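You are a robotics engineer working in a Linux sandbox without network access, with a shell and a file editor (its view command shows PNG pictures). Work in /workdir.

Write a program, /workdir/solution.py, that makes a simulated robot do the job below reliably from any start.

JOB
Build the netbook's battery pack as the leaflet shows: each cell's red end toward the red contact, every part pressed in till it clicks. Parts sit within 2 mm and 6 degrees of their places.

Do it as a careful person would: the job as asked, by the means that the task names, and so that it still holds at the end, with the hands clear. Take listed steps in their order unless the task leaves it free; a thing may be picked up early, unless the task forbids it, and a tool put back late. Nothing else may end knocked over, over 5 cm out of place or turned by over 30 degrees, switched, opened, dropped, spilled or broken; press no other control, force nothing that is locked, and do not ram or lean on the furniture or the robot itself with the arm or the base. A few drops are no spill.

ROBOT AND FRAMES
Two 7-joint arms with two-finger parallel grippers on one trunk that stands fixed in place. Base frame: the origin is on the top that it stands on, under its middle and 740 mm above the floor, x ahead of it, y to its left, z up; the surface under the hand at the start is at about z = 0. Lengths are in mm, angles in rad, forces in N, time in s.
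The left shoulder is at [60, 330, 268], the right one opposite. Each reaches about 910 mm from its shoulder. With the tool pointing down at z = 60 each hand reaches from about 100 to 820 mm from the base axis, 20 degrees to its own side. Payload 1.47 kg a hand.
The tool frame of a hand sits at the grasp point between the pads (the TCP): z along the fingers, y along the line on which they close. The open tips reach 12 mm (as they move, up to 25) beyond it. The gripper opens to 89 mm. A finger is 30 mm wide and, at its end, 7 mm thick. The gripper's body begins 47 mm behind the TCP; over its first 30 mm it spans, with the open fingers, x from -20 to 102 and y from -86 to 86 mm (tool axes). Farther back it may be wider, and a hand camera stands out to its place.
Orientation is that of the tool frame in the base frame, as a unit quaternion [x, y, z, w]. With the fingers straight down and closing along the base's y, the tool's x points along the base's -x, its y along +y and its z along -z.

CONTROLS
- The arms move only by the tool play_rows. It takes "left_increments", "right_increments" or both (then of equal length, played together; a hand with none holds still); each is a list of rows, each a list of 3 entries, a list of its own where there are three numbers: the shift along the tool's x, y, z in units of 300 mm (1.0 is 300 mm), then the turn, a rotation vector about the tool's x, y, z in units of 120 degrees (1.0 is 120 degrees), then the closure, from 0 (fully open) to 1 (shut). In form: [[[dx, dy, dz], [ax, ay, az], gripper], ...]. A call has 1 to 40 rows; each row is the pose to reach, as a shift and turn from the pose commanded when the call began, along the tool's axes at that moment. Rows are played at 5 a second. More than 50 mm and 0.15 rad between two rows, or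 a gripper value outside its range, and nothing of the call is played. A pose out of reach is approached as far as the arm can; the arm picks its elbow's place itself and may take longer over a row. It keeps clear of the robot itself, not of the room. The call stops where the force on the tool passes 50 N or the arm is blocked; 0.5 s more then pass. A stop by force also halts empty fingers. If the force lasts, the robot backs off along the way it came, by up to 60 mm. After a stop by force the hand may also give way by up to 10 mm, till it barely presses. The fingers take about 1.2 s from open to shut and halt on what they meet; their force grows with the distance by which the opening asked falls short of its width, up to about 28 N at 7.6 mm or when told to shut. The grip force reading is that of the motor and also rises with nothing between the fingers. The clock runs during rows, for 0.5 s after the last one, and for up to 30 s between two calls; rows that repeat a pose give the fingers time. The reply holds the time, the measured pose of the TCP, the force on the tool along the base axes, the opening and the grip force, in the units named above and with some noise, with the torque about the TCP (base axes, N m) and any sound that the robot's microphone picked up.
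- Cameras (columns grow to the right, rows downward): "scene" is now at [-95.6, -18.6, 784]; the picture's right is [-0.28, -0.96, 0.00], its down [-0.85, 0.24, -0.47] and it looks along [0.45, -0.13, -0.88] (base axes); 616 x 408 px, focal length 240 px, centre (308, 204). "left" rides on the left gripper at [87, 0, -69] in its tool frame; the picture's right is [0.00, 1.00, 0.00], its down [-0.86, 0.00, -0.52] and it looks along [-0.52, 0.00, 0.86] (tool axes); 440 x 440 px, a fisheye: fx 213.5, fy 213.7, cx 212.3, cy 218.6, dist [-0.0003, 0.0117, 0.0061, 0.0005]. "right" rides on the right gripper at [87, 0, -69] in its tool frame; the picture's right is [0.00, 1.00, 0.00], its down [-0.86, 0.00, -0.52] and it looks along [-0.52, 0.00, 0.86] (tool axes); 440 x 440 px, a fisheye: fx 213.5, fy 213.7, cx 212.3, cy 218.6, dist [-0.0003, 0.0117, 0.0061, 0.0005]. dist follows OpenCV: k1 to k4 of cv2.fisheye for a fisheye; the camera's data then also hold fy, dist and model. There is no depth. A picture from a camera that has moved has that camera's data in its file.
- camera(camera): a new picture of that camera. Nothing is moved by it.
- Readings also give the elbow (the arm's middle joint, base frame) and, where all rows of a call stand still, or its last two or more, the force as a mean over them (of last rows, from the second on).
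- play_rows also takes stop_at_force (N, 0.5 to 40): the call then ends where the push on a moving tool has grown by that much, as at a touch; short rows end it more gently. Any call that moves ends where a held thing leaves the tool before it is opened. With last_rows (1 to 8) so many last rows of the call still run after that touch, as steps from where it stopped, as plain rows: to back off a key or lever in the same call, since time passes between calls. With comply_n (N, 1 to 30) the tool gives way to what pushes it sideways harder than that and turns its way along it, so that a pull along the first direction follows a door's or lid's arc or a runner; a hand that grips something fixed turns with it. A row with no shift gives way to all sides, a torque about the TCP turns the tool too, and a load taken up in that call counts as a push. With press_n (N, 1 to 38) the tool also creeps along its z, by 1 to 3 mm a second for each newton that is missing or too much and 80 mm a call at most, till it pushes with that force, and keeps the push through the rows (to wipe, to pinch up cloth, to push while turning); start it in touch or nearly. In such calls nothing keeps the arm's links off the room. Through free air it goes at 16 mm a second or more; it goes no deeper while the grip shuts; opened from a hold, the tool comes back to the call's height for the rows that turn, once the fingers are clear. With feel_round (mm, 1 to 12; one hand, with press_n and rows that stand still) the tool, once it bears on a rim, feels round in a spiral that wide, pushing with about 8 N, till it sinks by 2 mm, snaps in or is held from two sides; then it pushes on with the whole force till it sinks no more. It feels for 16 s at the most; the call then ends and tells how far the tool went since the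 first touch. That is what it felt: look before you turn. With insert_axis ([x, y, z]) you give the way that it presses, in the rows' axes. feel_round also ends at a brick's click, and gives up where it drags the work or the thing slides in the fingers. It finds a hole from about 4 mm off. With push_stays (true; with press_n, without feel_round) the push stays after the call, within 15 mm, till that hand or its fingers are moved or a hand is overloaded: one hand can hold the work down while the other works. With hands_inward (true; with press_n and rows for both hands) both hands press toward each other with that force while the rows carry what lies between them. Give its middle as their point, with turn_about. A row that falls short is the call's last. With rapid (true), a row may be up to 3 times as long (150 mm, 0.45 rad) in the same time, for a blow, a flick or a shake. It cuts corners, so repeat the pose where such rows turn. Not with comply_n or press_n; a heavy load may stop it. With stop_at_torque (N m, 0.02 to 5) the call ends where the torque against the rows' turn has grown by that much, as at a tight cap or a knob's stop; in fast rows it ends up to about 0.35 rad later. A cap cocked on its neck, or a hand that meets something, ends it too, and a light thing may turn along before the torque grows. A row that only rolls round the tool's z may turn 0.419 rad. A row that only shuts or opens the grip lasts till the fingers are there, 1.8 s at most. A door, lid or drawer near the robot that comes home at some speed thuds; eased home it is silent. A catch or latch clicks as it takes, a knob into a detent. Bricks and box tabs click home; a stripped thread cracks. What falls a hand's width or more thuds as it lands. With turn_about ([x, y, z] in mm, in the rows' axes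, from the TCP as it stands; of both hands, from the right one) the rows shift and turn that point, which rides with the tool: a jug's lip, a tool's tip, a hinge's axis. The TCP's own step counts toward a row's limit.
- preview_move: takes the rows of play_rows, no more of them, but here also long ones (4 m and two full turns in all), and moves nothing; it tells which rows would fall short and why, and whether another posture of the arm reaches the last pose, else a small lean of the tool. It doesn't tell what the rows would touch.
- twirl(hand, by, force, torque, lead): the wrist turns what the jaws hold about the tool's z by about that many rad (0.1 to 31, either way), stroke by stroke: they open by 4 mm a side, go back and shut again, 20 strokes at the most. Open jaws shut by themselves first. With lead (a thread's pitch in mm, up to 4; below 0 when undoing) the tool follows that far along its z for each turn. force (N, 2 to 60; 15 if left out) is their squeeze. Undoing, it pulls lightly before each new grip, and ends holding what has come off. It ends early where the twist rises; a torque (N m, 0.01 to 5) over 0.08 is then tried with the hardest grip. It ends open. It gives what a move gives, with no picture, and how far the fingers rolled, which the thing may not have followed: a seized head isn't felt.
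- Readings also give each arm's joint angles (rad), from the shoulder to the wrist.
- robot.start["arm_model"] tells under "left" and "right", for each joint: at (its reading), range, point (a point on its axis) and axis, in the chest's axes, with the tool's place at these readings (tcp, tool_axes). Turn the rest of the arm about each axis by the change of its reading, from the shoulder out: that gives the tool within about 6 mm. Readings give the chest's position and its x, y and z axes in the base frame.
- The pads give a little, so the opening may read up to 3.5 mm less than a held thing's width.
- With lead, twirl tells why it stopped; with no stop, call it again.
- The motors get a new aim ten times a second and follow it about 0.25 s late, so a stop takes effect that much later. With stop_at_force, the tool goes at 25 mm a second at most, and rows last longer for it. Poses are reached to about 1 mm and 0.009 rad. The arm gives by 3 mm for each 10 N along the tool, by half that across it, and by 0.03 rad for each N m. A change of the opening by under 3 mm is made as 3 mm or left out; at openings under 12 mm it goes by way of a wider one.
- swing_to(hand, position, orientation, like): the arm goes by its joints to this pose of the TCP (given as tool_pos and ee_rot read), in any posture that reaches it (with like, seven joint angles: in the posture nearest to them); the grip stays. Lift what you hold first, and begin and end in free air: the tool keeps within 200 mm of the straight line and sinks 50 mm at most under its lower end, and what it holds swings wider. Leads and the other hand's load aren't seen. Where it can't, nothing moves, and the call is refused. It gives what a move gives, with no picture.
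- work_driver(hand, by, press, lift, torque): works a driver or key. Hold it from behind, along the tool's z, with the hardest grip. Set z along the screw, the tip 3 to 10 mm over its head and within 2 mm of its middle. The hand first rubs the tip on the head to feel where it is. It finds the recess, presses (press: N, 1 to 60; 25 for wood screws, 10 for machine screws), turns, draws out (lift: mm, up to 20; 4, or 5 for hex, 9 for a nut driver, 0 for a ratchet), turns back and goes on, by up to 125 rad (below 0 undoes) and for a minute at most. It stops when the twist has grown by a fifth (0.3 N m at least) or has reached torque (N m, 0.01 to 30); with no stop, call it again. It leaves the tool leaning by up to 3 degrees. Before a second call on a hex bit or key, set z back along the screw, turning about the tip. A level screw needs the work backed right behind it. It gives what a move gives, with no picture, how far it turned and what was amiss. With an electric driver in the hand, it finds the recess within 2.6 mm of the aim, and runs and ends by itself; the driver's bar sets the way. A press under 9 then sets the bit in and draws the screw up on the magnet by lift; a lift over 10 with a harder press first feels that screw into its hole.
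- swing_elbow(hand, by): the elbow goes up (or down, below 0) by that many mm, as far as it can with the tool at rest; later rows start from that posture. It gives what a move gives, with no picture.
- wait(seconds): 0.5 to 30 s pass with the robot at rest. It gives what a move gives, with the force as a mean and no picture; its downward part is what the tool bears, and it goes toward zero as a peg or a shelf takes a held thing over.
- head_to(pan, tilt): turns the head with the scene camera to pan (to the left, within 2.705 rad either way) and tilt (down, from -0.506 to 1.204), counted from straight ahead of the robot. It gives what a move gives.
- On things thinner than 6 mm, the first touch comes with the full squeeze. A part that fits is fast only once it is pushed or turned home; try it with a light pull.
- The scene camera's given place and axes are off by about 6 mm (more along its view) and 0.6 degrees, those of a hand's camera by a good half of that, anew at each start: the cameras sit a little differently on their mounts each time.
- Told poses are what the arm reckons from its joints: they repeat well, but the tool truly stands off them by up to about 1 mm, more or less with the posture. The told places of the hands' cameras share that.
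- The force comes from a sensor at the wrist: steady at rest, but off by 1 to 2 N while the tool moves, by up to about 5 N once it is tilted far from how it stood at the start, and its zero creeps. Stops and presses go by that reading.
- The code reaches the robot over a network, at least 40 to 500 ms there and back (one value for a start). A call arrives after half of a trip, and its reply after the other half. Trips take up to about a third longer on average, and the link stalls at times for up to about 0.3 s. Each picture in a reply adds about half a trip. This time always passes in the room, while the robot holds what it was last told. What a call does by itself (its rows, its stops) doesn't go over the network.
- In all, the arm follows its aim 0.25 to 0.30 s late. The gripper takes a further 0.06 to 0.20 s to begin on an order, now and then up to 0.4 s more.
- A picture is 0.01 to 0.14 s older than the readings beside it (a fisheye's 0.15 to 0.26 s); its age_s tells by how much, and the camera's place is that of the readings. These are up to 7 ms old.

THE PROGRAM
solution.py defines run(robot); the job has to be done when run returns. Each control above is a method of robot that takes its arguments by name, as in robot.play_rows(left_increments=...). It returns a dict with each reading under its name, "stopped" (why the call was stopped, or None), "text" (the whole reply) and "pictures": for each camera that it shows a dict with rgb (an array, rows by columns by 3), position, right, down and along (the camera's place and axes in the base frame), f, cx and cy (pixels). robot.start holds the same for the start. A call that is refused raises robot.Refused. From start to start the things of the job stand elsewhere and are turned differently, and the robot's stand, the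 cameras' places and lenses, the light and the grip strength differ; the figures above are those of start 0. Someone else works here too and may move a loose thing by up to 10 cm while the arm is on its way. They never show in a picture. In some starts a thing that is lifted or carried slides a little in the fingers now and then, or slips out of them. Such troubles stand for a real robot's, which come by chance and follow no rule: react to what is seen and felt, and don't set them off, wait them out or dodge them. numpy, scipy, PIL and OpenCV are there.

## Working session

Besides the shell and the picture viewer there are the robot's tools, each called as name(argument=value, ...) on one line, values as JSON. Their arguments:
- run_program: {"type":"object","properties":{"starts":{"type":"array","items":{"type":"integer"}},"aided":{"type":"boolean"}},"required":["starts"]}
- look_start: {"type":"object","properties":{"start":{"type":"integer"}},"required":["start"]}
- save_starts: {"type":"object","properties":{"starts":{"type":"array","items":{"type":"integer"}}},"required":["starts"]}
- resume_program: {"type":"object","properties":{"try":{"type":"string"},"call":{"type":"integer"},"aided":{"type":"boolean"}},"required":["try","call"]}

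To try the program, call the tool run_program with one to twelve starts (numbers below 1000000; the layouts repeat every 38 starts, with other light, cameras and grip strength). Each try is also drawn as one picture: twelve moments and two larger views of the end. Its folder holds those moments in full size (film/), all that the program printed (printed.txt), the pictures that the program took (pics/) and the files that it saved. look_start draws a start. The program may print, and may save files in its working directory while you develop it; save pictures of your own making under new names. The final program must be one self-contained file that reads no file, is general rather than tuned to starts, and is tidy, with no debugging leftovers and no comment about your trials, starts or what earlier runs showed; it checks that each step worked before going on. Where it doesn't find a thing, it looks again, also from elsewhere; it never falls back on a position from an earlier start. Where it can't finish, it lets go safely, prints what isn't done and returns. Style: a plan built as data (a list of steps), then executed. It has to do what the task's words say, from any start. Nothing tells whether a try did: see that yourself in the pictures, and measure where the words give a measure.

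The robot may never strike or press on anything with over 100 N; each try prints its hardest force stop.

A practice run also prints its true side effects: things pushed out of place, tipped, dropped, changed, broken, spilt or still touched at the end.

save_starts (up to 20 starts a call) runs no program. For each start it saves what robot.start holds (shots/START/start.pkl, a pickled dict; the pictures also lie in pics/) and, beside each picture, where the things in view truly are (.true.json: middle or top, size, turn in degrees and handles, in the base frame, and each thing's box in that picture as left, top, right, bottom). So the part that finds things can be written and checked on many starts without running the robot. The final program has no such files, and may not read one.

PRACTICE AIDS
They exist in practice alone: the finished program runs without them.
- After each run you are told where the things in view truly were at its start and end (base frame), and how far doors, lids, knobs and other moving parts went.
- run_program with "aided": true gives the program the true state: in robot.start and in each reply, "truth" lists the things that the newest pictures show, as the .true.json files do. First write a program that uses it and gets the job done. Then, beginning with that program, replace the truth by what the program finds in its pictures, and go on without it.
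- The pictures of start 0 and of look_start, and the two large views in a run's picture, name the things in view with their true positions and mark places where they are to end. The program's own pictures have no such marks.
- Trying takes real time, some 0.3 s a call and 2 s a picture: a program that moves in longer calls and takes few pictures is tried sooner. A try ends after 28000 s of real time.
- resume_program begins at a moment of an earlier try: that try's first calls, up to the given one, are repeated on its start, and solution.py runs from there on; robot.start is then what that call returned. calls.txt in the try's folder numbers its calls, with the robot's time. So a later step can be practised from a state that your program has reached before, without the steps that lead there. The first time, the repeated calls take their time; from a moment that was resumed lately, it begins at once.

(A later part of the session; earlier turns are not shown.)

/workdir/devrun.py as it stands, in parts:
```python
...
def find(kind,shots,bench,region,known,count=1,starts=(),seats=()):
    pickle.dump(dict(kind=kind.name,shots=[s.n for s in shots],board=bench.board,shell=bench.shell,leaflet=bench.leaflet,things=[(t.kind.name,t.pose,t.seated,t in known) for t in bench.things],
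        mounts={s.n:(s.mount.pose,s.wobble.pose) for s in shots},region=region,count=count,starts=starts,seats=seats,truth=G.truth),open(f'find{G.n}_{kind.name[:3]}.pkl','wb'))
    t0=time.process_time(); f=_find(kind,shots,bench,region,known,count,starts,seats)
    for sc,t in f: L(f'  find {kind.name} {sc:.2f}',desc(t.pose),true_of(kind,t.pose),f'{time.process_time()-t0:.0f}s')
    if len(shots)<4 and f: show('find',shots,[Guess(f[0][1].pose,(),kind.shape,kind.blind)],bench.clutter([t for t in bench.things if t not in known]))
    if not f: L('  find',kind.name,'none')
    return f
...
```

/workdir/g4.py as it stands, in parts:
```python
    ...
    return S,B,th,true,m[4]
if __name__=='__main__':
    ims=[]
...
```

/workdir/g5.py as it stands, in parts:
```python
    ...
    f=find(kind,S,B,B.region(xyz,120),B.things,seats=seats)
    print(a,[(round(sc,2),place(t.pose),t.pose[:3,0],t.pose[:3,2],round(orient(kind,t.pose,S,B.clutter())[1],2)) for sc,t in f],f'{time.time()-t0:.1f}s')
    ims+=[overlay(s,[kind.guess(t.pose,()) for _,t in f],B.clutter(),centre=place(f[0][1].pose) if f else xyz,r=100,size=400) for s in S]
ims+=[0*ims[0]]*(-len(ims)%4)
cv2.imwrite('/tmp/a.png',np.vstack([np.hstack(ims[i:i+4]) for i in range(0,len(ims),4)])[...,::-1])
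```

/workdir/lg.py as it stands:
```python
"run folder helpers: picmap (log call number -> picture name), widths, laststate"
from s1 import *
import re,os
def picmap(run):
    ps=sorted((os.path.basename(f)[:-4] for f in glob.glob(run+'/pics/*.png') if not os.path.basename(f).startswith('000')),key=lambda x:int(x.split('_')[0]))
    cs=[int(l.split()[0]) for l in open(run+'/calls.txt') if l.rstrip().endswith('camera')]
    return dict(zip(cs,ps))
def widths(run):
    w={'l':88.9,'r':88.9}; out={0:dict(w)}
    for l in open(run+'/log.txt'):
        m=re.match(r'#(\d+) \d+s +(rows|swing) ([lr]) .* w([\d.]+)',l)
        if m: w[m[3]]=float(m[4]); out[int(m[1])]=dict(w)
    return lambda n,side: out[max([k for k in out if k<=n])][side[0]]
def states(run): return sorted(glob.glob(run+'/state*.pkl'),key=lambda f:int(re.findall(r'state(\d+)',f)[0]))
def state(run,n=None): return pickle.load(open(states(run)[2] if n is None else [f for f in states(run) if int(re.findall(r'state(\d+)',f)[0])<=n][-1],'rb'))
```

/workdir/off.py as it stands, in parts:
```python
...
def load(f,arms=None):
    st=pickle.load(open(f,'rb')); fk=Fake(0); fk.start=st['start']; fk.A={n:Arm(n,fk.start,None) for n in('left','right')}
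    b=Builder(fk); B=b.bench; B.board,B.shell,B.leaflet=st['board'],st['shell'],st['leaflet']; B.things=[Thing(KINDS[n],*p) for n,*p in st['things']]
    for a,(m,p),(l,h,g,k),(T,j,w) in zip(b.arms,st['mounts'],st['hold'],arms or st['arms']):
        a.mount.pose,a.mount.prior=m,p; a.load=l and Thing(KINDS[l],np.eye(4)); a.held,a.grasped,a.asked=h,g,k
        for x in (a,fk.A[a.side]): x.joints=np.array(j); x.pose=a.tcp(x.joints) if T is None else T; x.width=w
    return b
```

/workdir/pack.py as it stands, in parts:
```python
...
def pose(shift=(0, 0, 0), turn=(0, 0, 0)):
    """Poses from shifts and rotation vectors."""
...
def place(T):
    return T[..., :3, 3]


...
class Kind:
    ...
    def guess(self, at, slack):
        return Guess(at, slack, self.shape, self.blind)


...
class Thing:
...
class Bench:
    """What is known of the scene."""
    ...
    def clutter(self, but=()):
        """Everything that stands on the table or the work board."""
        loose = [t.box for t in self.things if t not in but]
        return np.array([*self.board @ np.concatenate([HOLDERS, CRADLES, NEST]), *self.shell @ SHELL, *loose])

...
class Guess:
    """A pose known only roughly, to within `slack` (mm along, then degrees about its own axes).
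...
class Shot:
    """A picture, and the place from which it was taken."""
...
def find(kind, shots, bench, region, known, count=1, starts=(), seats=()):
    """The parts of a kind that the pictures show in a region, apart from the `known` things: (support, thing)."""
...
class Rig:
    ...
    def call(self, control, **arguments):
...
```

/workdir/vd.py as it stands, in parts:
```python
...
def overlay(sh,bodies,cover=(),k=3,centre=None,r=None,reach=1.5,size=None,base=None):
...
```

run_program(starts=[114,115,124,132,149,122,130,138,146,148], aided=true)

```text
start 114: the program ran to its end; ended at 1600 s after 971 calls; force stops 0; side effects: none; picture: runs/031_start114/film.png
truly, at the start (base frame, mm): black contact middle [365.0, 25.0, 25.0], turned -90.0 degrees; link contact middle [255.0, 8.0, 15.0], turned -149.0 degrees; link contact middle [385.0, 228.0, 15.0], turned 90.0 degrees; red contact middle [333.0, 157.0, 15.0], turned 36.0 degrees; lithium cell middle [374.0, -340.0, 26.0], turned -90.0 degrees; lithium cell middle [452.0, -419.0, 18.0], turned 176.0 degrees; lithium cell middle [299.0, -340.0, 26.0], turned -90.0 degrees; lithium cell middle [250.0, -508.0, 21.0], turned 130.0 degrees; lithium cell middle [156.0, -35.0, 21.0], turned 74.0 degrees; lithium cell middle [169.0, -514.0, 21.0], turned -15.0 degrees; protection board middle [266.0, 253.0, 3.0], turned 3.0 degrees; blade connector middle [127.0, 38.0, 3.0], turned 90.0 degrees; battery lid middle [390.0, -145.0, 19.0], turned -90.0 degrees; battery leaflet middle [565.0, -130.0, 133.0], turned -90.0 degrees; battery shell middle [280.0, -145.0, 23.0], turned -90.0 degrees; green work board middle [290.0, -145.0, 10.0], turned -90.0 degrees
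truly, at the end (base frame, mm): black contact middle [285.0, -38.0, 24.0], turned 91.0 degrees; link contact middle [286.0, -181.0, 24.0], turned 90.0 degrees; link contact middle [286.0, -109.0, 24.0], turned -90.0 degrees; red contact middle [286.0, -252.0, 24.0], turned -89.0 degrees; lithium cell middle [275.0, -145.0, 23.0], turned -90.0 degrees; lithium cell middle [275.0, -216.0, 23.0], turned -90.0 degrees; lithium cell middle [274.0, -73.0, 23.0], turned -90.0 degrees; lithium cell middle [297.0, -73.0, 23.0], turned -90.0 degrees; lithium cell middle [297.0, -216.0, 23.0], turned -90.0 degrees; lithium cell middle [297.0, -145.0, 23.0], turned -90.0 degrees; battery lid middle [280.0, -145.0, 29.0], turned -90.0 degrees; battery shell middle [280.0, -145.0, 23.0], turned -90.0 degrees
protection board: the left hand cannot get there
protection board: the left hand cannot get there
protection board: the left hand cannot get there
protection board: the left hand cannot get there
protection board: pressed in
blade connector: pressed in
black contact: the black contact slipped out of the left hand
black contact: the black contact slipped out of the right hand
black contact: pressed in
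red contact: the fingers met something beside the red contact
red contact: pressed in
left link: the yellow contact slipped out of the left hand
left link: pressed in
right link: the yellow contact slipped out of the left hand
right link: pressed in
left back cell: pressed in
middle back cell: pressed in
right back cell: pressed in
left front cell: pressed in
middle front cell: pressed in
right front cell: pressed in
lid: pressed in

start 115: the program ran to its end; ended at 1094 s after 697 calls; force stops 1, the hardest at 50 N; side effects: none; picture: runs/031_start115/film.png
truly, at the start (base frame, mm): black contact middle [482.0, 209.0, 15.0], turned 8.0 degrees; link contact middle [430.0, 202.0, 15.0], turned 74.0 degrees; link contact middle [348.0, 360.0, 15.0], turned 52.0 degrees; red contact middle [455.0, 377.0, 15.0], turned 49.0 degrees; lithium cell middle [400.0, -201.0, 21.0], turned 109.0 degrees; lithium cell middle [451.0, -364.0, 21.0], turned 119.0 degrees; lithium cell middle [466.0, -189.0, 21.0], turned 108.0 degrees; lithium cell middle [294.0, -324.0, 21.0], turned -112.0 degrees; lithium cell middle [137.0, -42.0, 9.0], turned -30.0 degrees; lithium cell middle [236.0, -309.0, 21.0], turned -78.0 degrees; protection board middle [325.0, 250.0, 25.0], turned -90.0 degrees; blade connector middle [269.0, -32.0, 15.0], turned 64.0 degrees; battery lid middle [440.0, 5.0, 19.0], turned -90.0 degrees; battery shell middle [330.0, 5.0, 23.0], turned -90.0 degrees; green work board middle [340.0, 5.0, 10.0], turned -90.0 degrees; battery leaflet middle [614.0, 29.0, 133.0], turned -89.0 degrees
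truly, at the end (base frame, mm): battery lid middle [330.0, 5.0, 29.0], turned -90.0 degrees
protection board: pressed in
blade connector: pressed in
black contact: pressed in
red contact: pressed in
left link: pressed in
right link: pressed in
left back cell: pressed in
middle back cell: pressed in
right back cell: pressed in
left front cell: pressed in
middle front cell: pressed in
right front cell: pressed in
lid: pressed in

start 124: the program ran to its end; ended at 1643 s after 872 calls; force stops 0; side effects: none; picture: runs/031_start124/film.png
truly, at the start (base frame, mm): black contact middle [291.0, 65.0, 15.0], turned -118.0 degrees; link contact middle [420.0, 53.0, 15.0], turned -61.0 degrees; link contact middle [415.0, 301.0, 10.0], turned 88.0 degrees; red contact middle [350.0, 247.0, 15.0], turned 103.0 degrees; lithium cell middle [374.0, -290.0, 26.0], turned -90.0 degrees; lithium cell middle [345.0, -405.0, 21.0], turned 86.0 degrees; lithium cell middle [299.0, -290.0, 26.0], turned -90.0 degrees; lithium cell middle [426.0, -356.0, 21.0], turned -4.0 degrees; lithium cell middle [167.0, -327.0, 21.0], turned -83.0 degrees; lithium cell middle [188.0, -205.0, 21.0], turned -65.0 degrees; protection board middle [283.0, 287.0, 15.0], turned 111.0 degrees; blade connector middle [200.0, 189.0, 15.0], turned 86.0 degrees; battery lid middle [390.0, -95.0, 19.0], turned -90.0 degrees; battery leaflet middle [557.0, -91.0, 133.0], turned -89.0 degrees; battery shell middle [280.0, -95.0, 23.0], turned -90.0 degrees; green work board middle [290.0, -95.0, 10.0], turned -90.0 degrees
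truly, at the end (base frame, mm): black contact middle [285.0, 12.0, 24.0], turned -90.0 degrees; link contact middle [286.0, -131.0, 24.0], turned -89.0 degrees; link contact middle [285.0, -59.0, 24.0], turned 90.0 degrees; red contact middle [286.0, -202.0, 24.0], turned 90.0 degrees; lithium cell middle [297.0, -95.0, 23.0], turned -90.0 degrees; lithium cell middle [297.0, -166.0, 23.0], turned -90.0 degrees; lithium cell middle [296.0, -23.0, 23.0], turned -90.0 degrees; battery lid middle [280.0, -95.0, 29.0], turned -90.0 degrees
protection board: the plug of the protection board is not to be seen
protection board: the plug of the protection board is not to be seen
protection board: the plug of the protection board is not to be seen
protection board: the protection board slipped out of the right hand
protection board: the protection board has to be turned round
protection board: the protection board has to be turned round
protection board: pressed in
blade connector: pressed in
black contact: pressed in
red contact: pressed in
left link: the right hand cannot get there
left link: the yellow contact slipped out of the right hand
left link: the right hand cannot get there
left link: pressed in
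right link: pressed in
left back cell: pressed in
middle back cell: the cell slipped out of the right hand
middle back cell: pressed in
right back cell: pressed in
left front cell: pressed in
middle front cell: pressed in
right front cell: pressed in
lid: pressed in

start 132: the program ran to its end; ended at 1252 s after 720 calls; force stops 0; side effects: none; picture: runs/031_start132/film.png
truly, at the start (base frame, mm): black contact middle [380.0, 174.0, 15.0], turned -1.0 degrees; link contact middle [415.0, 175.0, 25.0], turned -90.0 degrees; link contact middle [409.0, 340.0, 13.0], turned 90.0 degrees; red contact middle [374.0, 280.0, 15.0], turned -23.0 degrees; lithium cell middle [457.0, -210.0, 21.0], turned -116.0 degrees; lithium cell middle [437.0, -380.0, 21.0], turned -163.0 degrees; lithium cell middle [344.0, -182.0, 21.0], turned -162.0 degrees; lithium cell middle [412.0, -483.0, 9.0], turned -180.0 degrees; lithium cell middle [239.0, 59.0, 21.0], turned -49.0 degrees; lithium cell middle [201.0, -204.0, 21.0], turned -8.0 degrees; protection board middle [300.0, 225.0, 15.0], turned 78.0 degrees; blade connector middle [193.0, 163.0, 15.0], turned 160.0 degrees; battery lid middle [440.0, -45.0, 19.0], turned -90.0 degrees; battery leaflet middle [609.0, -41.0, 133.0], turned -91.0 degrees; battery shell middle [330.0, -45.0, 23.0], turned -90.0 degrees; green work board middle [340.0, -45.0, 10.0], turned -90.0 degrees
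truly, at the end (base frame, mm): black contact middle [336.0, 62.0, 24.0], turned -90.0 degrees; link contact middle [336.0, -9.0, 24.0], turned -90.0 degrees; link contact middle [336.0, -81.0, 24.0], turned 90.0 degrees; red contact middle [336.0, -152.0, 24.0], turned 90.0 degrees; lithium cell middle [324.0, 26.0, 23.0], turned -90.0 degrees; lithium cell middle [325.0, -45.0, 23.0], turned -90.0 degrees; lithium cell middle [325.0, -117.0, 23.0], turned -90.0 degrees; lithium cell middle [347.0, -45.0, 23.0], turned -90.0 degrees; lithium cell middle [347.0, -116.0, 23.0], turned -90.0 degrees; lithium cell middle [347.0, 27.0, 23.0], turned -90.0 degrees; battery lid middle [330.0, -45.0, 29.0], turned -90.0 degrees
protection board: pressed in
blade connector: pressed in
black contact: pressed in
red contact: pressed in
left link: pressed in
right link: pressed in
left back cell: pressed in
middle back cell: pressed in
right back cell: pressed in
left front cell: pressed in
middle front cell: pressed in
right front cell: pressed in
lid: pressed in

start 149: the program ran to its end; ended at 1287 s after 798 calls; force stops 0; side effects: none; picture: runs/031_start149/film.png
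truly, at the start (base frame, mm): black contact middle [291.0, 137.0, 15.0], turned 156.0 degrees; link contact middle [426.0, 139.0, 15.0], turned 17.0 degrees; link contact middle [448.0, 230.0, 12.0], turned 0.0 degrees; red contact middle [379.0, 344.0, 11.0], turned 90.0 degrees; lithium cell middle [375.0, -240.0, 26.0], turned -90.0 degrees; lithium cell middle [451.0, -394.0, 18.0], turned 174.0 degrees; lithium cell middle [266.0, -249.0, 21.0], turned 88.0 degrees; lithium cell middle [355.0, -441.0, 9.0], turned 6.0 degrees; lithium cell middle [144.0, -195.0, 21.0], turned 119.0 degrees; lithium cell middle [45.0, -184.0, 9.0], turned -47.0 degrees; protection board middle [249.0, 301.0, 15.0], turned 57.0 degrees; blade connector middle [116.0, -16.0, 3.0], turned 95.0 degrees; battery lid middle [390.0, -45.0, 19.0], turned -90.0 degrees; battery leaflet middle [559.0, -34.0, 133.0], turned -91.0 degrees; battery shell middle [280.0, -45.0, 23.0], turned -90.0 degrees; green work board middle [290.0, -45.0, 10.0], turned -90.0 degrees
truly, at the end (base frame, mm): black contact middle [286.0, 63.0, 24.0], turned -90.0 degrees; link contact middle [286.0, -80.0, 24.0], turned -90.0 degrees; link contact middle [286.0, -9.0, 24.0], turned 91.0 degrees; red contact middle [286.0, -152.0, 24.0], turned -89.0 degrees; lithium cell middle [297.0, -116.0, 23.0], turned -90.0 degrees; lithium cell middle [275.0, -45.0, 23.0], turned -90.0 degrees; lithium cell middle [275.0, 27.0, 23.0], turned -90.0 degrees; lithium cell middle [275.0, -116.0, 23.0], turned -90.0 degrees; lithium cell middle [297.0, 27.0, 23.0], turned -89.0 degrees; lithium cell middle [297.0, -45.0, 23.0], turned -90.0 degrees; battery lid middle [280.0, -45.0, 29.0], turned -90.0 degrees
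protection board: pressed in
blade connector: pressed in
black contact: pressed in
red contact: the fingers missed the red contact
red contact: the right hand cannot get there
red contact: pressed in
left link: pressed in
right link: pressed in
left back cell: pressed in
middle back cell: the left hand cannot get there
middle back cell: the left hand cannot get there
middle back cell: pressed in
right back cell: pressed in
left front cell: pressed in
middle front cell: pressed in
right front cell: pressed in
lid: pressed in

start 122: the program ran to its end; ended at 1348 s after 815 calls; force stops 0; side effects: none; picture: runs/031_start122/film.png
truly, at the start (base frame, mm): black contact middle [322.0, 56.0, 15.0], turned -27.0 degrees; link contact middle [388.0, 101.0, 15.0], turned 73.0 degrees; link contact middle [496.0, 230.0, 11.0], turned 0.0 degrees; red contact middle [432.0, 272.0, 15.0], turned 97.0 degrees; lithium cell middle [466.0, -284.0, 21.0], turned -92.0 degrees; lithium cell middle [429.0, -438.0, 21.0], turned -149.0 degrees; lithium cell middle [349.0, -290.0, 26.0], turned -90.0 degrees; lithium cell middle [352.0, -456.0, 21.0], turned 79.0 degrees; lithium cell middle [221.0, -230.0, 21.0], turned 67.0 degrees; lithium cell middle [132.0, -65.0, 9.0], turned 35.0 degrees; protection board middle [348.0, 275.0, 15.0], turned -58.0 degrees; blade connector middle [185.0, 100.0, 12.0], turned -73.0 degrees; battery lid middle [440.0, -95.0, 19.0], turned -90.0 degrees; battery leaflet middle [605.0, -95.0, 133.0], turned -90.0 degrees; battery shell middle [330.0, -95.0, 23.0], turned -90.0 degrees; green work board middle [340.0, -95.0, 10.0], turned -90.0 degrees
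truly, at the end (base frame, mm): black contact middle [336.0, 12.0, 24.0], turned -90.0 degrees; link contact middle [336.0, -60.0, 24.0], turned 90.0 degrees; link contact middle [335.0, -131.0, 24.0], turned 90.0 degrees; red contact middle [335.0, -203.0, 24.0], turned 91.0 degrees; lithium cell middle [324.0, -95.0, 23.0], turned -90.0 degrees; lithium cell middle [324.0, -167.0, 23.0], turned -90.0 degrees; lithium cell middle [346.0, -167.0, 23.0], turned -90.0 degrees; lithium cell middle [347.0, -24.0, 23.0], turned -90.0 degrees; lithium cell middle [347.0, -95.0, 23.0], turned -90.0 degrees; lithium cell middle [324.0, -24.0, 23.0], turned -90.0 degrees; battery lid middle [330.0, -95.0, 29.0], turned -90.0 degrees
protection board: pressed in
blade connector: the blade connector slipped out of the right hand
blade connector: pressed in
black contact: the fingers met something beside the black contact
black contact: the black contact slipped out of the left hand
black contact: pressed in
red contact: the right hand cannot get there
red contact: pressed in
left link: the yellow contact slipped out of the left hand
left link: pressed in
right link: pressed in
left back cell: pressed in
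middle back cell: pressed in
right back cell: pressed in
left front cell: pressed in
middle front cell: pressed in
right front cell: pressed in
lid: pressed in

start 130: the program ran to its end; ended at 1335 s after 733 calls; force stops 0; side effects: none; picture: runs/031_start130/film.png
truly, at the start (base frame, mm): black contact middle [280.0, 113.0, 15.0], turned -6.0 degrees; link contact middle [352.0, 146.0, 15.0], turned -95.0 degrees; link contact middle [351.0, 345.0, 11.0], turned 90.0 degrees; red contact middle [294.0, 277.0, 15.0], turned -140.0 degrees; lithium cell middle [406.0, -221.0, 21.0], turned 126.0 degrees; lithium cell middle [271.0, -417.0, 21.0], turned 161.0 degrees; lithium cell middle [310.0, -182.0, 21.0], turned 18.0 degrees; lithium cell middle [406.0, -337.0, 21.0], turned 77.0 degrees; lithium cell middle [112.0, -114.0, 15.0], turned -26.0 degrees; lithium cell middle [162.0, -145.0, 21.0], turned 179.0 degrees; protection board middle [258.0, 331.0, 15.0], turned 173.0 degrees; blade connector middle [141.0, 263.0, 15.0], turned 25.0 degrees; battery lid middle [390.0, -45.0, 19.0], turned -90.0 degrees; battery leaflet middle [560.0, -30.0, 133.0], turned -90.0 degrees; battery shell middle [280.0, -45.0, 23.0], turned -90.0 degrees; green work board middle [290.0, -45.0, 10.0], turned -90.0 degrees
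truly, at the end (base frame, mm): black contact middle [286.0, 62.0, 24.0], turned -90.0 degrees; link contact middle [286.0, -9.0, 24.0], turned -90.0 degrees; link contact middle [286.0, -81.0, 24.0], turned -89.0 degrees; red contact middle [286.0, -152.0, 24.0], turned 90.0 degrees; lithium cell middle [275.0, -45.0, 23.0], turned -90.0 degrees; lithium cell middle [297.0, -45.0, 23.0], turned -90.0 degrees; lithium cell middle [275.0, -117.0, 23.0], turned -90.0 degrees; lithium cell middle [275.0, 26.0, 23.0], turned -90.0 degrees; lithium cell middle [297.0, -117.0, 23.0], turned -90.0 degrees; lithium cell middle [297.0, 26.0, 23.0], turned -90.0 degrees; battery lid middle [280.0, -45.0, 29.0], turned -90.0 degrees
protection board: pressed in
blade connector: the fingers met something beside the blade connector
blade connector: the fingers met something beside the blade connector
blade connector: pressed in
black contact: pressed in
red contact: pressed in
left link: pressed in
right link: the right hand cannot get there
right link: pressed in
left back cell: pressed in
middle back cell: pressed in
right back cell: pressed in
left front cell: pressed in
middle front cell: pressed in
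right front cell: pressed in
lid: pressed in

start 138: the program ran to its end; ended at 1625 s after 870 calls; force stops 0; side effects: none; picture: runs/031_start138/film.png
truly, at the start (base frame, mm): black contact middle [365.0, 205.0, 15.0], turned -52.0 degrees; link contact middle [471.0, 234.0, 15.0], turned -154.0 degrees; link contact middle [469.0, 337.0, 15.0], turned 133.0 degrees; red contact middle [293.0, 356.0, 15.0], turned -82.0 degrees; lithium cell middle [387.0, -77.0, 21.0], turned 89.0 degrees; lithium cell middle [425.0, -294.0, 21.0], turned 32.0 degrees; lithium cell middle [310.0, -161.0, 21.0], turned 87.0 degrees; lithium cell middle [456.0, -193.0, 21.0], turned 65.0 degrees; lithium cell middle [165.0, -144.0, 16.0], turned 18.0 degrees; lithium cell middle [245.0, -33.0, 21.0], turned 135.0 degrees; protection board middle [413.0, 303.0, 15.0], turned 167.0 degrees; blade connector middle [176.0, 78.0, 10.0], turned 160.0 degrees; battery lid middle [440.0, 55.0, 19.0], turned -90.0 degrees; battery shell middle [330.0, 55.0, 23.0], turned -90.0 degrees; green work board middle [340.0, 55.0, 10.0], turned -90.0 degrees; battery leaflet middle [610.0, 57.0, 133.0], turned -89.0 degrees
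truly, at the end (base frame, mm): battery lid middle [330.0, 55.0, 29.0], turned -90.0 degrees
protection board: pressed in
blade connector: pressed in
black contact: pressed in
red contact: pressed in
left link: the yellow contact slipped out of the left hand
left link: the fingers cannot get at the yellow contact
left link: the fingers missed the yellow contact
left link: the yellow contact slipped out of the right hand
left link: pressed in
right link: pressed in
left back cell: pressed in
middle back cell: pressed in
right back cell: the cell slipped out of the right hand
right back cell: pressed in
left front cell: pressed in
middle front cell: pressed in
right front cell: pressed in
lid: pressed in

start 146: the program ran to its end; ended at 2874 s after 1312 calls; force stops 0; side effects: none; picture: runs/031_start146/film.png
truly, at the start (base frame, mm): black contact middle [415.0, 125.0, 25.0], turned -90.0 degrees; link contact middle [342.0, 97.0, 15.0], turned -116.0 degrees; link contact middle [423.0, 331.0, 15.0], turned 65.0 degrees; red contact middle [487.0, 273.0, 15.0], turned -12.0 degrees; lithium cell middle [424.0, -240.0, 26.0], turned -90.0 degrees; lithium cell middle [472.0, -376.0, 21.0], turned 27.0 degrees; lithium cell middle [380.0, -182.0, 21.0], turned 179.0 degrees; lithium cell middle [313.0, -387.0, 21.0], turned 50.0 degrees; lithium cell middle [244.0, -138.0, 21.0], turned 37.0 degrees; lithium cell middle [216.0, -386.0, 21.0], turned -98.0 degrees; protection board middle [435.0, 207.0, 15.0], turned -169.0 degrees; blade connector middle [264.0, 252.0, 15.0], turned -174.0 degrees; battery lid middle [420.0, -41.0, 19.0], turned -82.0 degrees; battery leaflet middle [605.0, -45.0, 133.0], turned -90.0 degrees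; battery shell middle [330.0, -45.0, 23.0], turned -90.0 degrees; green work board middle [340.0, -45.0, 10.0], turned -90.0 degrees
truly, at the end (base frame, mm): black contact middle [336.0, 62.0, 24.0], turned 90.0 degrees; link contact middle [374.0, 6.0, 32.0], turned -125.0 degrees; link contact middle [336.0, -9.0, 24.0], turned 90.0 degrees; red contact middle [336.0, -152.0, 24.0], turned 89.0 degrees; lithium cell middle [424.0, -240.0, 26.0], turned -90.0 degrees; lithium cell middle [472.0, -376.0, 21.0], turned 27.0 degrees; lithium cell middle [380.0, -182.0, 21.0], turned 179.0 degrees; lithium cell middle [313.0, -387.0, 21.0], turned 50.0 degrees; lithium cell middle [244.0, -138.0, 21.0], turned 37.0 degrees; lithium cell middle [216.0, -386.0, 21.0], turned -98.0 degrees; protection board middle [308.0, -20.0, 24.0], turned -90.0 degrees; blade connector middle [308.0, -117.0, 24.0], turned 90.0 degrees; battery lid middle [420.0, -41.0, 19.0], turned -82.0 degrees
protection board: the hands find no place to meet
protection board: the hands find no place to meet
protection board: pressed in
blade connector: pressed in
black contact: pressed in
red contact: pressed in
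left link: the yellow contact slipped out of the right hand
left link: the yellow contact is no longer where it was
left link: pressed in
right link: no yellow contact is to be seen
right link: no yellow contact is to be seen
right link: no yellow contact is to be seen
right link: no yellow contact is to be seen
right link: no yellow contact is to be seen
right link: no yellow contact is to be seen
right link: no yellow contact is to be seen
right link: no yellow contact is to be seen
right link: no yellow contact is to be seen
right link: no yellow contact is to be seen
right link: no yellow contact is to be seen
right link: no yellow contact is to be seen
right link: no yellow contact is to be seen
right link: no yellow contact is to be seen
right link: no yellow contact is to be seen
right link: no yellow contact is to be seen
right link: no yellow contact is to be seen
right link: no yellow contact is to be seen
right link: no yellow contact is to be seen
right link: no yellow contact is to be seen
right link: no yellow contact is to be seen
right link: no yellow contact is to be seen
right link: no yellow contact is to be seen
right link: no yellow contact is to be seen
right link: no yellow contact is to be seen
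right link: no yellow contact is to be seen
right link: no yellow contact is to be seen
right link: no yellow contact is to be seen
right link: no yellow contact is to be seen
right link: no yellow contact is to be seen
not done: right link, left back cell, middle back cell, right back cell, left front cell, middle front cell, right front cell, lid

start 148: the program ran to its end; ended at 3286 s after 1591 calls; force stops 0; side effects: none; picture: runs/031_start148/film.png
truly, at the start (base frame, mm): black contact middle [355.0, 82.0, 15.0], turned -166.0 degrees; link contact middle [394.0, 45.0, 15.0], turned 100.0 degrees; link contact middle [315.0, 265.0, 15.0], turned -93.0 degrees; red contact middle [296.0, 226.0, 15.0], turned -103.0 degrees; lithium cell middle [417.0, -221.0, 21.0], turned 0.0 degrees; lithium cell middle [481.0, -422.0, 21.0], turned 161.0 degrees; lithium cell middle [349.0, -290.0, 26.0], turned -90.0 degrees; lithium cell middle [316.0, -446.0, 21.0], turned 94.0 degrees; lithium cell middle [174.0, -154.0, 17.0], turned 166.0 degrees; lithium cell middle [158.0, -310.0, 9.0], turned 117.0 degrees; protection board middle [414.0, 291.0, 14.0], turned 88.0 degrees; blade connector middle [177.0, -22.0, 10.0], turned 156.0 degrees; battery lid middle [440.0, -95.0, 19.0], turned -90.0 degrees; battery shell middle [330.0, -95.0, 23.0], turned -90.0 degrees; battery leaflet middle [612.0, -64.0, 133.0], turned -91.0 degrees; green work board middle [340.0, -95.0, 10.0], turned -90.0 degrees
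truly, at the end (base frame, mm): black contact middle [336.0, 12.0, 24.0], turned -90.0 degrees; link contact middle [335.0, -131.0, 24.0], turned 90.0 degrees; link contact middle [335.0, -60.0, 24.0], turned -90.0 degrees; red contact middle [334.0, -203.0, 24.0], turned -90.0 degrees; lithium cell middle [417.0, -221.0, 21.0], turned 0.0 degrees; lithium cell middle [347.0, -24.0, 23.0], turned -90.0 degrees; lithium cell middle [346.0, -167.0, 23.0], turned -90.0 degrees; lithium cell middle [325.0, -24.0, 23.0], turned -90.0 degrees; lithium cell middle [116.0, -285.0, 9.0], turned -51.0 degrees; lithium cell middle [346.0, -96.0, 23.0], turned -90.0 degrees; protection board middle [308.0, -70.0, 24.0], turned -91.0 degrees; blade connector middle [307.0, -167.0, 24.0], turned 90.0 degrees; battery lid middle [440.0, -95.0, 19.0], turned -90.0 degrees
protection board: pressed in
blade connector: the blade connector slipped out of the right hand
blade connector: the blade connector has been moved
blade connector: pressed in
black contact: the black contact slipped out of the left hand
black contact: pressed in
red contact: the red contact slipped out of the right hand
red contact: pressed in
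left link: pressed in
right link: the right hand cannot get there
right link: the right hand cannot get there
right link: the right hand cannot get there
right link: pressed in
left back cell: pressed in
middle back cell: the cell slipped out of the left hand
middle back cell: pressed in
right back cell: pressed in
left front cell: pressed in
middle front cell: the cell slipped out of the right hand
middle front cell: the right hand cannot get there
middle front cell: the left hand cannot get there
middle front cell: the left hand cannot get there
middle front cell: the right hand cannot get there
middle front cell: the right hand cannot get there
middle front cell: the left hand cannot get there
middle front cell: the left hand cannot get there
middle front cell: the right hand cannot get there
middle front cell: the right hand cannot get there
middle front cell: the left hand cannot get there
middle front cell: the left hand cannot get there
middle front cell: the right hand cannot get there
middle front cell: the right hand cannot get there
middle front cell: the left hand cannot get there
middle front cell: the left hand cannot get there
middle front cell: the right hand cannot get there
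middle front cell: the right hand cannot get there
middle front cell: the left hand cannot get there
middle front cell: the left hand cannot get there
middle front cell: the right hand cannot get there
middle front cell: the right hand cannot get there
middle front cell: the left hand cannot get there
middle front cell: the left hand cannot get there
middle front cell: the right hand cannot get there
middle front cell: the right hand cannot get there
middle front cell: the left hand cannot get there
middle front cell: the left hand cannot get there
middle front cell: the right hand cannot get there
not done: middle front cell, right front cell, lid
```

```bash
cd /workdir
ls runs | grep 031; for s in 114 115 124 132 149 122 130 138 146 148; do echo "$s chaos $(grep -c CHAOS runs/031_start$s/log.txt) refused $(grep -c REFUSED runs/031_start$s/log.txt) dq $(grep -cE 'dq(0\.[3-9]|[1-9])' runs/031_start$s/log.txt) $(tail -1 runs/031_start$s/log.txt)"; done; grep -h REFUSED runs/031_*/log.txt | cut -c1-260 | head -12
```

```text
031_start114
031_start115
031_start122
031_start124
031_start130
031_start132
031_start138
031_start146
031_start148
031_start149
114 chaos 3 refused 0 dq 4 #971 1600s end cpu 341
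115 chaos 0 refused 0 dq 1 #697 1094s end cpu 275
124 chaos 2 refused 0 dq 3 #872 1643s end cpu 322
132 chaos 0 refused 2 dq 2 #718 1252s end cpu 272
149 chaos 0 refused 1 dq 2 #797 1286s end cpu 297
122 chaos 3 refused 0 dq 2 #815 1348s end cpu 283
130 chaos 0 refused 1 dq 0 #732 1335s end cpu 273
138 chaos 0 refused 0 dq 2 #870 1625s end cpu 332
146 chaos 1 refused 0 dq 0 #1312 2874s end cpu 970
148 chaos 2 refused 0 dq 1 #1591 3286s end cpu 733
#438 823s REFUSED swing_to it found no way there; nothing moved [83.6, -333.2, 714.2] [0.02, -1.2, -0.01, 1.5, -0.0, 1.8, 0.01]
#64 144s REFUSED swing_to it found no way there; nothing moved [361.2, -209.2, 104.0] [1.57, 0.5, -0.6, 2.02, 1.76, 0.55, -0.44]
#64 144s REFUSED swing_to it found no way there; nothing moved [361.2, -209.2, 174.0] [1.58, 0.34, -0.6, 2.04, 1.48, 0.5, -0.21]
#84 166s REFUSED swing_to it found no way there; nothing moved [257.5, -19.9, 148.4] [1.01, -0.23, 0.0, 2.53, -0.0, 0.84, 2.57]
```

```bash
cd /workdir && grep -vE " rows | swing " runs/031_start146/log.txt | grep -A14 -m1 "CHAOS\|slipped" | cut -c1-200; echo; grep -vE " rows | swing " runs/031_start146/log.txt | grep -B3 -A6 -m2 "no place to meet" | cut -c1-200; ls runs/031_start146/find*yel* | head -8
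```

```text
#386 702s CHAOS drop yellow contact
#389 706s SETBACK insert the yellow contact slipped out of the right hand
#389 706s back_off 
#389 706s ===== left link cpu 183
#389 706s locate right 
#395 714s   find yellow contact 0.26 [414.7, 128.8, 24.5] x[-1.0, -0.0, -0.0] z[-0.0, 0.05, 1.0] err[40.7, 122.8, -7.5] true yaw-125.0 tilt90 4s
#401 727s   find yellow contact 0.26 [385.9, -7.7, 36.0] x[-0.15, 0.99, -0.0] z[-0.0, 0.0, 1.0] err[11.9, -13.7, 4.0] true yaw-125.0 tilt90 3s
#407 740s   find yellow contact none
#407 740s SETBACK locate the yellow contact is no longer where it was
#407 740s back_off 
#408 748s ===== left link cpu 201
#408 748s take_stock 
#435 792s   find lid 0.73 [419.6, -40.6, 19.2] x[0.14, -0.99, -0.0] z[-0.0, -0.0, 1.0] err[-0.4, 0.4, 0.2] true yaw-82.0 tilt0 3s
#435 792s   find cell 0.83 [423.8, -240.0, 25.8] x[0.0, -1.0, 0.0] z[0.0, 0.0, 1.0] err[-0.2, -0.0, -0.2] true yaw-90.0 tilt10 10s
#435 792s   find cell 0.82 [244.4, -138.8, 20.5] x[0.8, 0.59, -0.0] z[0.0, -0.0, 1.0] err[0.4, -0.8, -0.5] true yaw37.0 tilt2 10s

#66 152s ===== protection board cpu 116
#66 152s hand_over left 
#67 155s present left 
#67 155s SETBACK present the hands find no place to meet
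#67 155s SETBACK hand_over the hands find no place to meet
#67 155s back_off 
#67 155s ===== protection board cpu 117
#67 155s hand_over left 
#67 155s present left 
#67 155s SETBACK present the hands find no place to meet
#67 155s SETBACK hand_over the hands find no place to meet
runs/031_start146/find1000_yel.pkl
runs/031_start146/find1026_yel.pkl
runs/031_start146/find1052_yel.pkl
runs/031_start146/find1078_yel.pkl
runs/031_start146/find1104_yel.pkl
runs/031_start146/find1130_yel.pkl
runs/031_start146/find1156_yel.pkl
runs/031_start146/find1182_yel.pkl
```

```bash
cd /workdir && export OMP_NUM_THREADS=1 OPENBLAS_NUM_THREADS=1; cat > rp.py <<'E'
"exact offline replay of find: python3 rp.py run:call[:kind] ...  -> /tmp/a.png"
from lg import *
import sys,time,functools
KINDS={k.name:k for k in (LID,CELL,CONNECTOR,LINK,RED,BLACK,CIRCUIT)}
NAMES={LID:'battery lid',CELL:'lithium cell',CONNECTOR:'blade connector',LINK:'link contact',RED:'red contact',BLACK:'black contact',CIRCUIT:'protection board'}
@functools.cache
def records(run):
    f=open(run+'/shots.pkl','rb'); R={}
    while True:
        try: r=pickle.load(f); R[r['n']]=r
        except EOFError: break
    return R,dict(zip(R,sorted((os.path.basename(f)[:-4] for f in glob.glob(run+'/pics/*.png') if not os.path.basename(f).startswith('000') and 'scene' not in f),key=lambda x:int(x.split('_')[0]))))
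def getshot(run,n,mount=None):
    R,pm=records(run); r=R[n]; p=json.load(open(f'{run}/pics/{pm[n]}.json')); p['rgb']=cv2.imread(f'{run}/pics/{pm[n]}.png')[...,::-1].copy()
    s=Shot(p,r['told'],Guess(r['mount'] if mount is None else mount[0],()),r['cover']); s.n=n
    if mount is not None: s.wobble.pose=mount[1]
    return s
def case(f):
    run=os.path.dirname(f); d=pickle.load(open(f,'rb')); B=Bench(); B.board,B.shell,B.leaflet=d['board'],d['shell'],d['leaflet']
    B.things=[Thing(KINDS[n],p,s) for n,p,s,k in d['things']]; known=[t for t,x in zip(B.things,d['things']) if x[3]]; kind=KINDS[d['kind']]
    S=[getshot(run,n,d['mounts'][n]) for n in d['shots']]; T=d['truth']; T=T['things'] if isinstance(T,dict) and 'things' in T else T
    return (kind,S,B,d['region'],known,d['count'],d['starts'],d['seats']),[t for t in T if t['name']==NAMES[kind]]
def err(t,T): return min((place(t.pose)-x['centre'] for x in T),key=norm,default=np.full(3,np.nan))
if __name__=='__main__':
    ims=[]
    for a in sys.argv[1:]:
        run,n,*k=a.split(':'); args,T=case(glob.glob(f"runs/{run.replace('_','_start')}/find{n}_{''.join(k)}*.pkl")[0]); kind,S,B=args[:3]; t0=time.time()
        f=find(*args); print(a,f'{time.time()-t0:.1f}s','true',[(x['centre'],x['yaw'],x['tilt']) for x in T][:2])
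        for sc,t in f: print(f'   {sc:.2f}',place(t.pose),'x',t.pose[:3,0],'z',t.pose[:3,2],'err',err(t,T))
        c=np.array(eval(os.environ['AT']),float) if 'AT' in os.environ else place(f[0][1].pose) if f else place(args[6][0])
        V=sorted(S,key=lambda s:norm(place(s.camera)-c))[:2]
        ims+=[overlay(s,[kind.guess(t.pose,()) for _,t in f],B.clutter([t for t in B.things if t not in args[4]]),centre=c,r=float(os.environ.get('R',80)),size=400) for s in V]
    ims+=[0*ims[0]]*(-len(ims)%4 if len(ims)>4 else 0)
    cv2.imwrite('/tmp/a.png',np.vstack([np.hstack(ims[i:i+4]) for i in range(0,len(ims),4)])[...,::-1])
E
AT='(374,6,32)' python3 rp.py 031_146:395 031_146:401 031_146:407 031_146:435:yel
```

```text
031_146:395 2.4s true [([374.0, 6.0, 32.0], -125.0, 90), ([423.0, 331.0, 15.0], 65.0, 90)]
   0.26 [414.7  128.82  24.48] x [-1. -0. -0.] z [-0.    0.05  1.  ] err [ 40.7  122.82  -7.52]
031_146:401 2.0s true [([374.0, 6.0, 32.0], -125.0, 90), ([423.0, 331.0, 15.0], 65.0, 90)]
   0.26 [385.93  -7.69  36.02] x [-0.15  0.99 -0.  ] z [-0.  0.  1.] err [ 11.93 -13.69   4.02]
031_146:407 3.0s true [([374.0, 6.0, 32.0], -125.0, 90), ([423.0, 331.0, 15.0], 65.0, 90)]
031_146:435:yel 10.8s true [([374.0, 6.0, 32.0], -125.0, 90), ([423.0, 331.0, 15.0], 65.0, 90)]
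   0.69 [422.46 331.38  14.48] x [0.78 0.62 0.  ] z [ 0.62 -0.78  0.  ] err [-0.54  0.38 -0.52]
```

View /tmp/a.png

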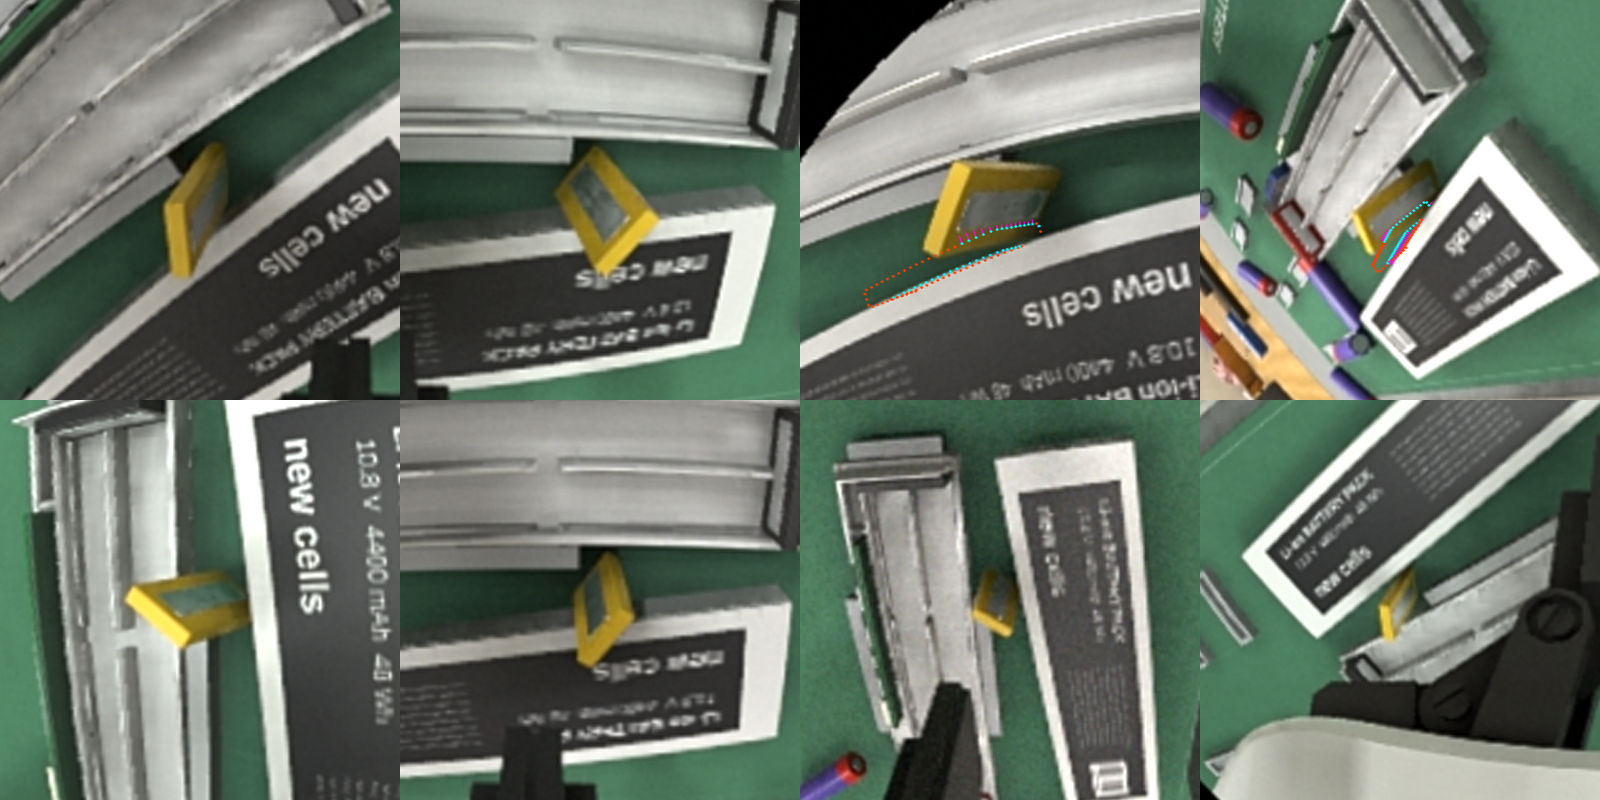

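```bash
cd /workdir && export OMP_NUM_THREADS=1 OPENBLAS_NUM_THREADS=1; grep -B9 -A12 "SETBACK.*cell slipped out of the right" runs/031_start148/log.txt | cut -c1-170 | tail -23; echo; for s in 114 124 149 122 130 148; do echo "== $s"; grep -E "SETBACK.*cannot get" runs/031_start$s/log.txt | cut -c1-60 | head -5 | tr '\n' ';'; echo; done
```

```text
#1097 2052s   pick sup [0.67, 0.78, 0.7] moved [0.1, 0.1, -0.4, -0.0, -0.3, -0.2] err[-0.9, -0.3, -0.7] true yaw166.0 tilt163 lens[-0.1, 0.1, -0.0, -0.0, -0.0, -0.0] lens
#1097 2052s close_on right w18.0 gap5 cost0.5 tool [0.0, -5.8, 21.6] x[1.0, 0.0, 0.0] z[0.0, 0.26, -0.97]
#1098 2055s    rows r n1 d[-0.2, 0.4, 20.8] a[0.1, 0.1, 0.1] feel 6 -> [163.3, -139.5, 55.5] F[-0.9, -0.9, -0.3] w28.1 
#1099 2057s    rows r n5 d[-0.1, -0.3, 20.1] a[0.1, 0.1, 0.1] feel 4 -> [167.9, -146.2, 36.7] F[-0.9, -0.9, 0.0] w28.1 
#1100 2058s    rows r n1 d[-0.0, 0.0, -0.0] a[0.0, 0.0, 0.0] feel None -> [167.9, -146.2, 36.5] F[-1.2, -1.0, -0.1] w18.2 
#1101 2060s    rows r n6 d[-12.8, -11.2, -41.7] a[-0.0, 0.0, 0.0] feel None -> [167.7, -146.0, 82.1] F[-0.7, -0.9, -0.9] w18.2 
#1101 2060s ===== middle front cell cpu 419
#1101 2060s insert right 
#1102 2062s    swing r [168.0, -146.0, 152.0] q[1.3, -0.6, 0.0, 2.8, -0.3, 1.2, -1.4] dq0.01 w0.0 stopped (right hand): the held thing left the tool; the commanded pose i
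#1102 2062s SETBACK insert the cell slipped out of the right hand
#1102 2062s back_off 
#1102 2062s ===== middle front cell cpu 419
#1102 2062s locate right 
#1103 2069s    swing r [221.0, -114.0, 84.0] q[1.1, -0.1, 0.0, 2.6, -0.2, 1.1, -1.9] dq0.04 w0.0 
#1106 2077s    swing r [212.0, -103.0, 83.0] q[0.7, -0.1, 0.0, 2.6, 0.4, 1.0, 2.0] dq0.00 w0.0 
#1108 2078s   find cell 0.74 [114.3, -284.5, 9.0] x[-0.62, 0.79, 0.0] z[0.0, -0.0, 1.0] err[-1.7, 0.5, -0.0] true yaw-51.0 tilt34 1s
#1109 2082s    swing r [96.0, -175.0, 76.0] q[1.1, -0.4, 0.0, 2.9, 0.2, 1.1, 2.1] dq0.01 w0.0 
#1112 2089s    swing r [231.0, -373.0, 86.0] q[-0.9, -0.1, 0.0, 2.8, 0.5, 1.3, 2.4] dq0.05 w0.0 
#1114 2090s   find cell 0.61 [115.6, -285.3, 9.1] x[0.62, -0.78, -0.0] z[0.0, -0.0, 1.0] err[-0.4, -0.3, 0.1] true yaw-51.0 tilt34 1s
#1114 2090s pick right 
#1115 2094s    rows r n1 d[0.0, 0.0, 0.0] a[0.0, -0.0, 0.0] feel None -> [231.7, -373.1, 85.9] F[-0.4, -1.5, -0.6] w28.1 
#1115 2094s SETBACK pick the right hand cannot get there

== 114
#101 202s SETBACK nudge the left hand cannot get there;#109 218s SETBACK nudge the left hand cannot get there;#134 271s SETBACK nudge the left hand cannot get there;#142 293s SETBACK nudge the left hand cannot get there;
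== 124
#387 767s SETBACK hand_over the right hand cannot get there;#450 881s SETBACK hand_over the right hand cannot get there;
== 149
#294 498s SETBACK hand_over the right hand cannot get there;#549 917s SETBACK insert the left hand cannot get there;#549 917s SETBACK insert the left hand cannot get there;
== 122
#315 543s SETBACK hand_over the right hand cannot get there;
== 130
#436 816s SETBACK hand_over the right hand cannot get there;
== 148
#822 1500s SETBACK hand_over the right hand cannot get there;#824 1507s SETBACK hand_over the right hand cannot get there;#827 1519s SETBACK hand_over the right hand cannot get there;#1115 2094s SETBACK pick the right hand cannot get there;#1126 2127s SETBACK pick the left hand cannot get there;
```

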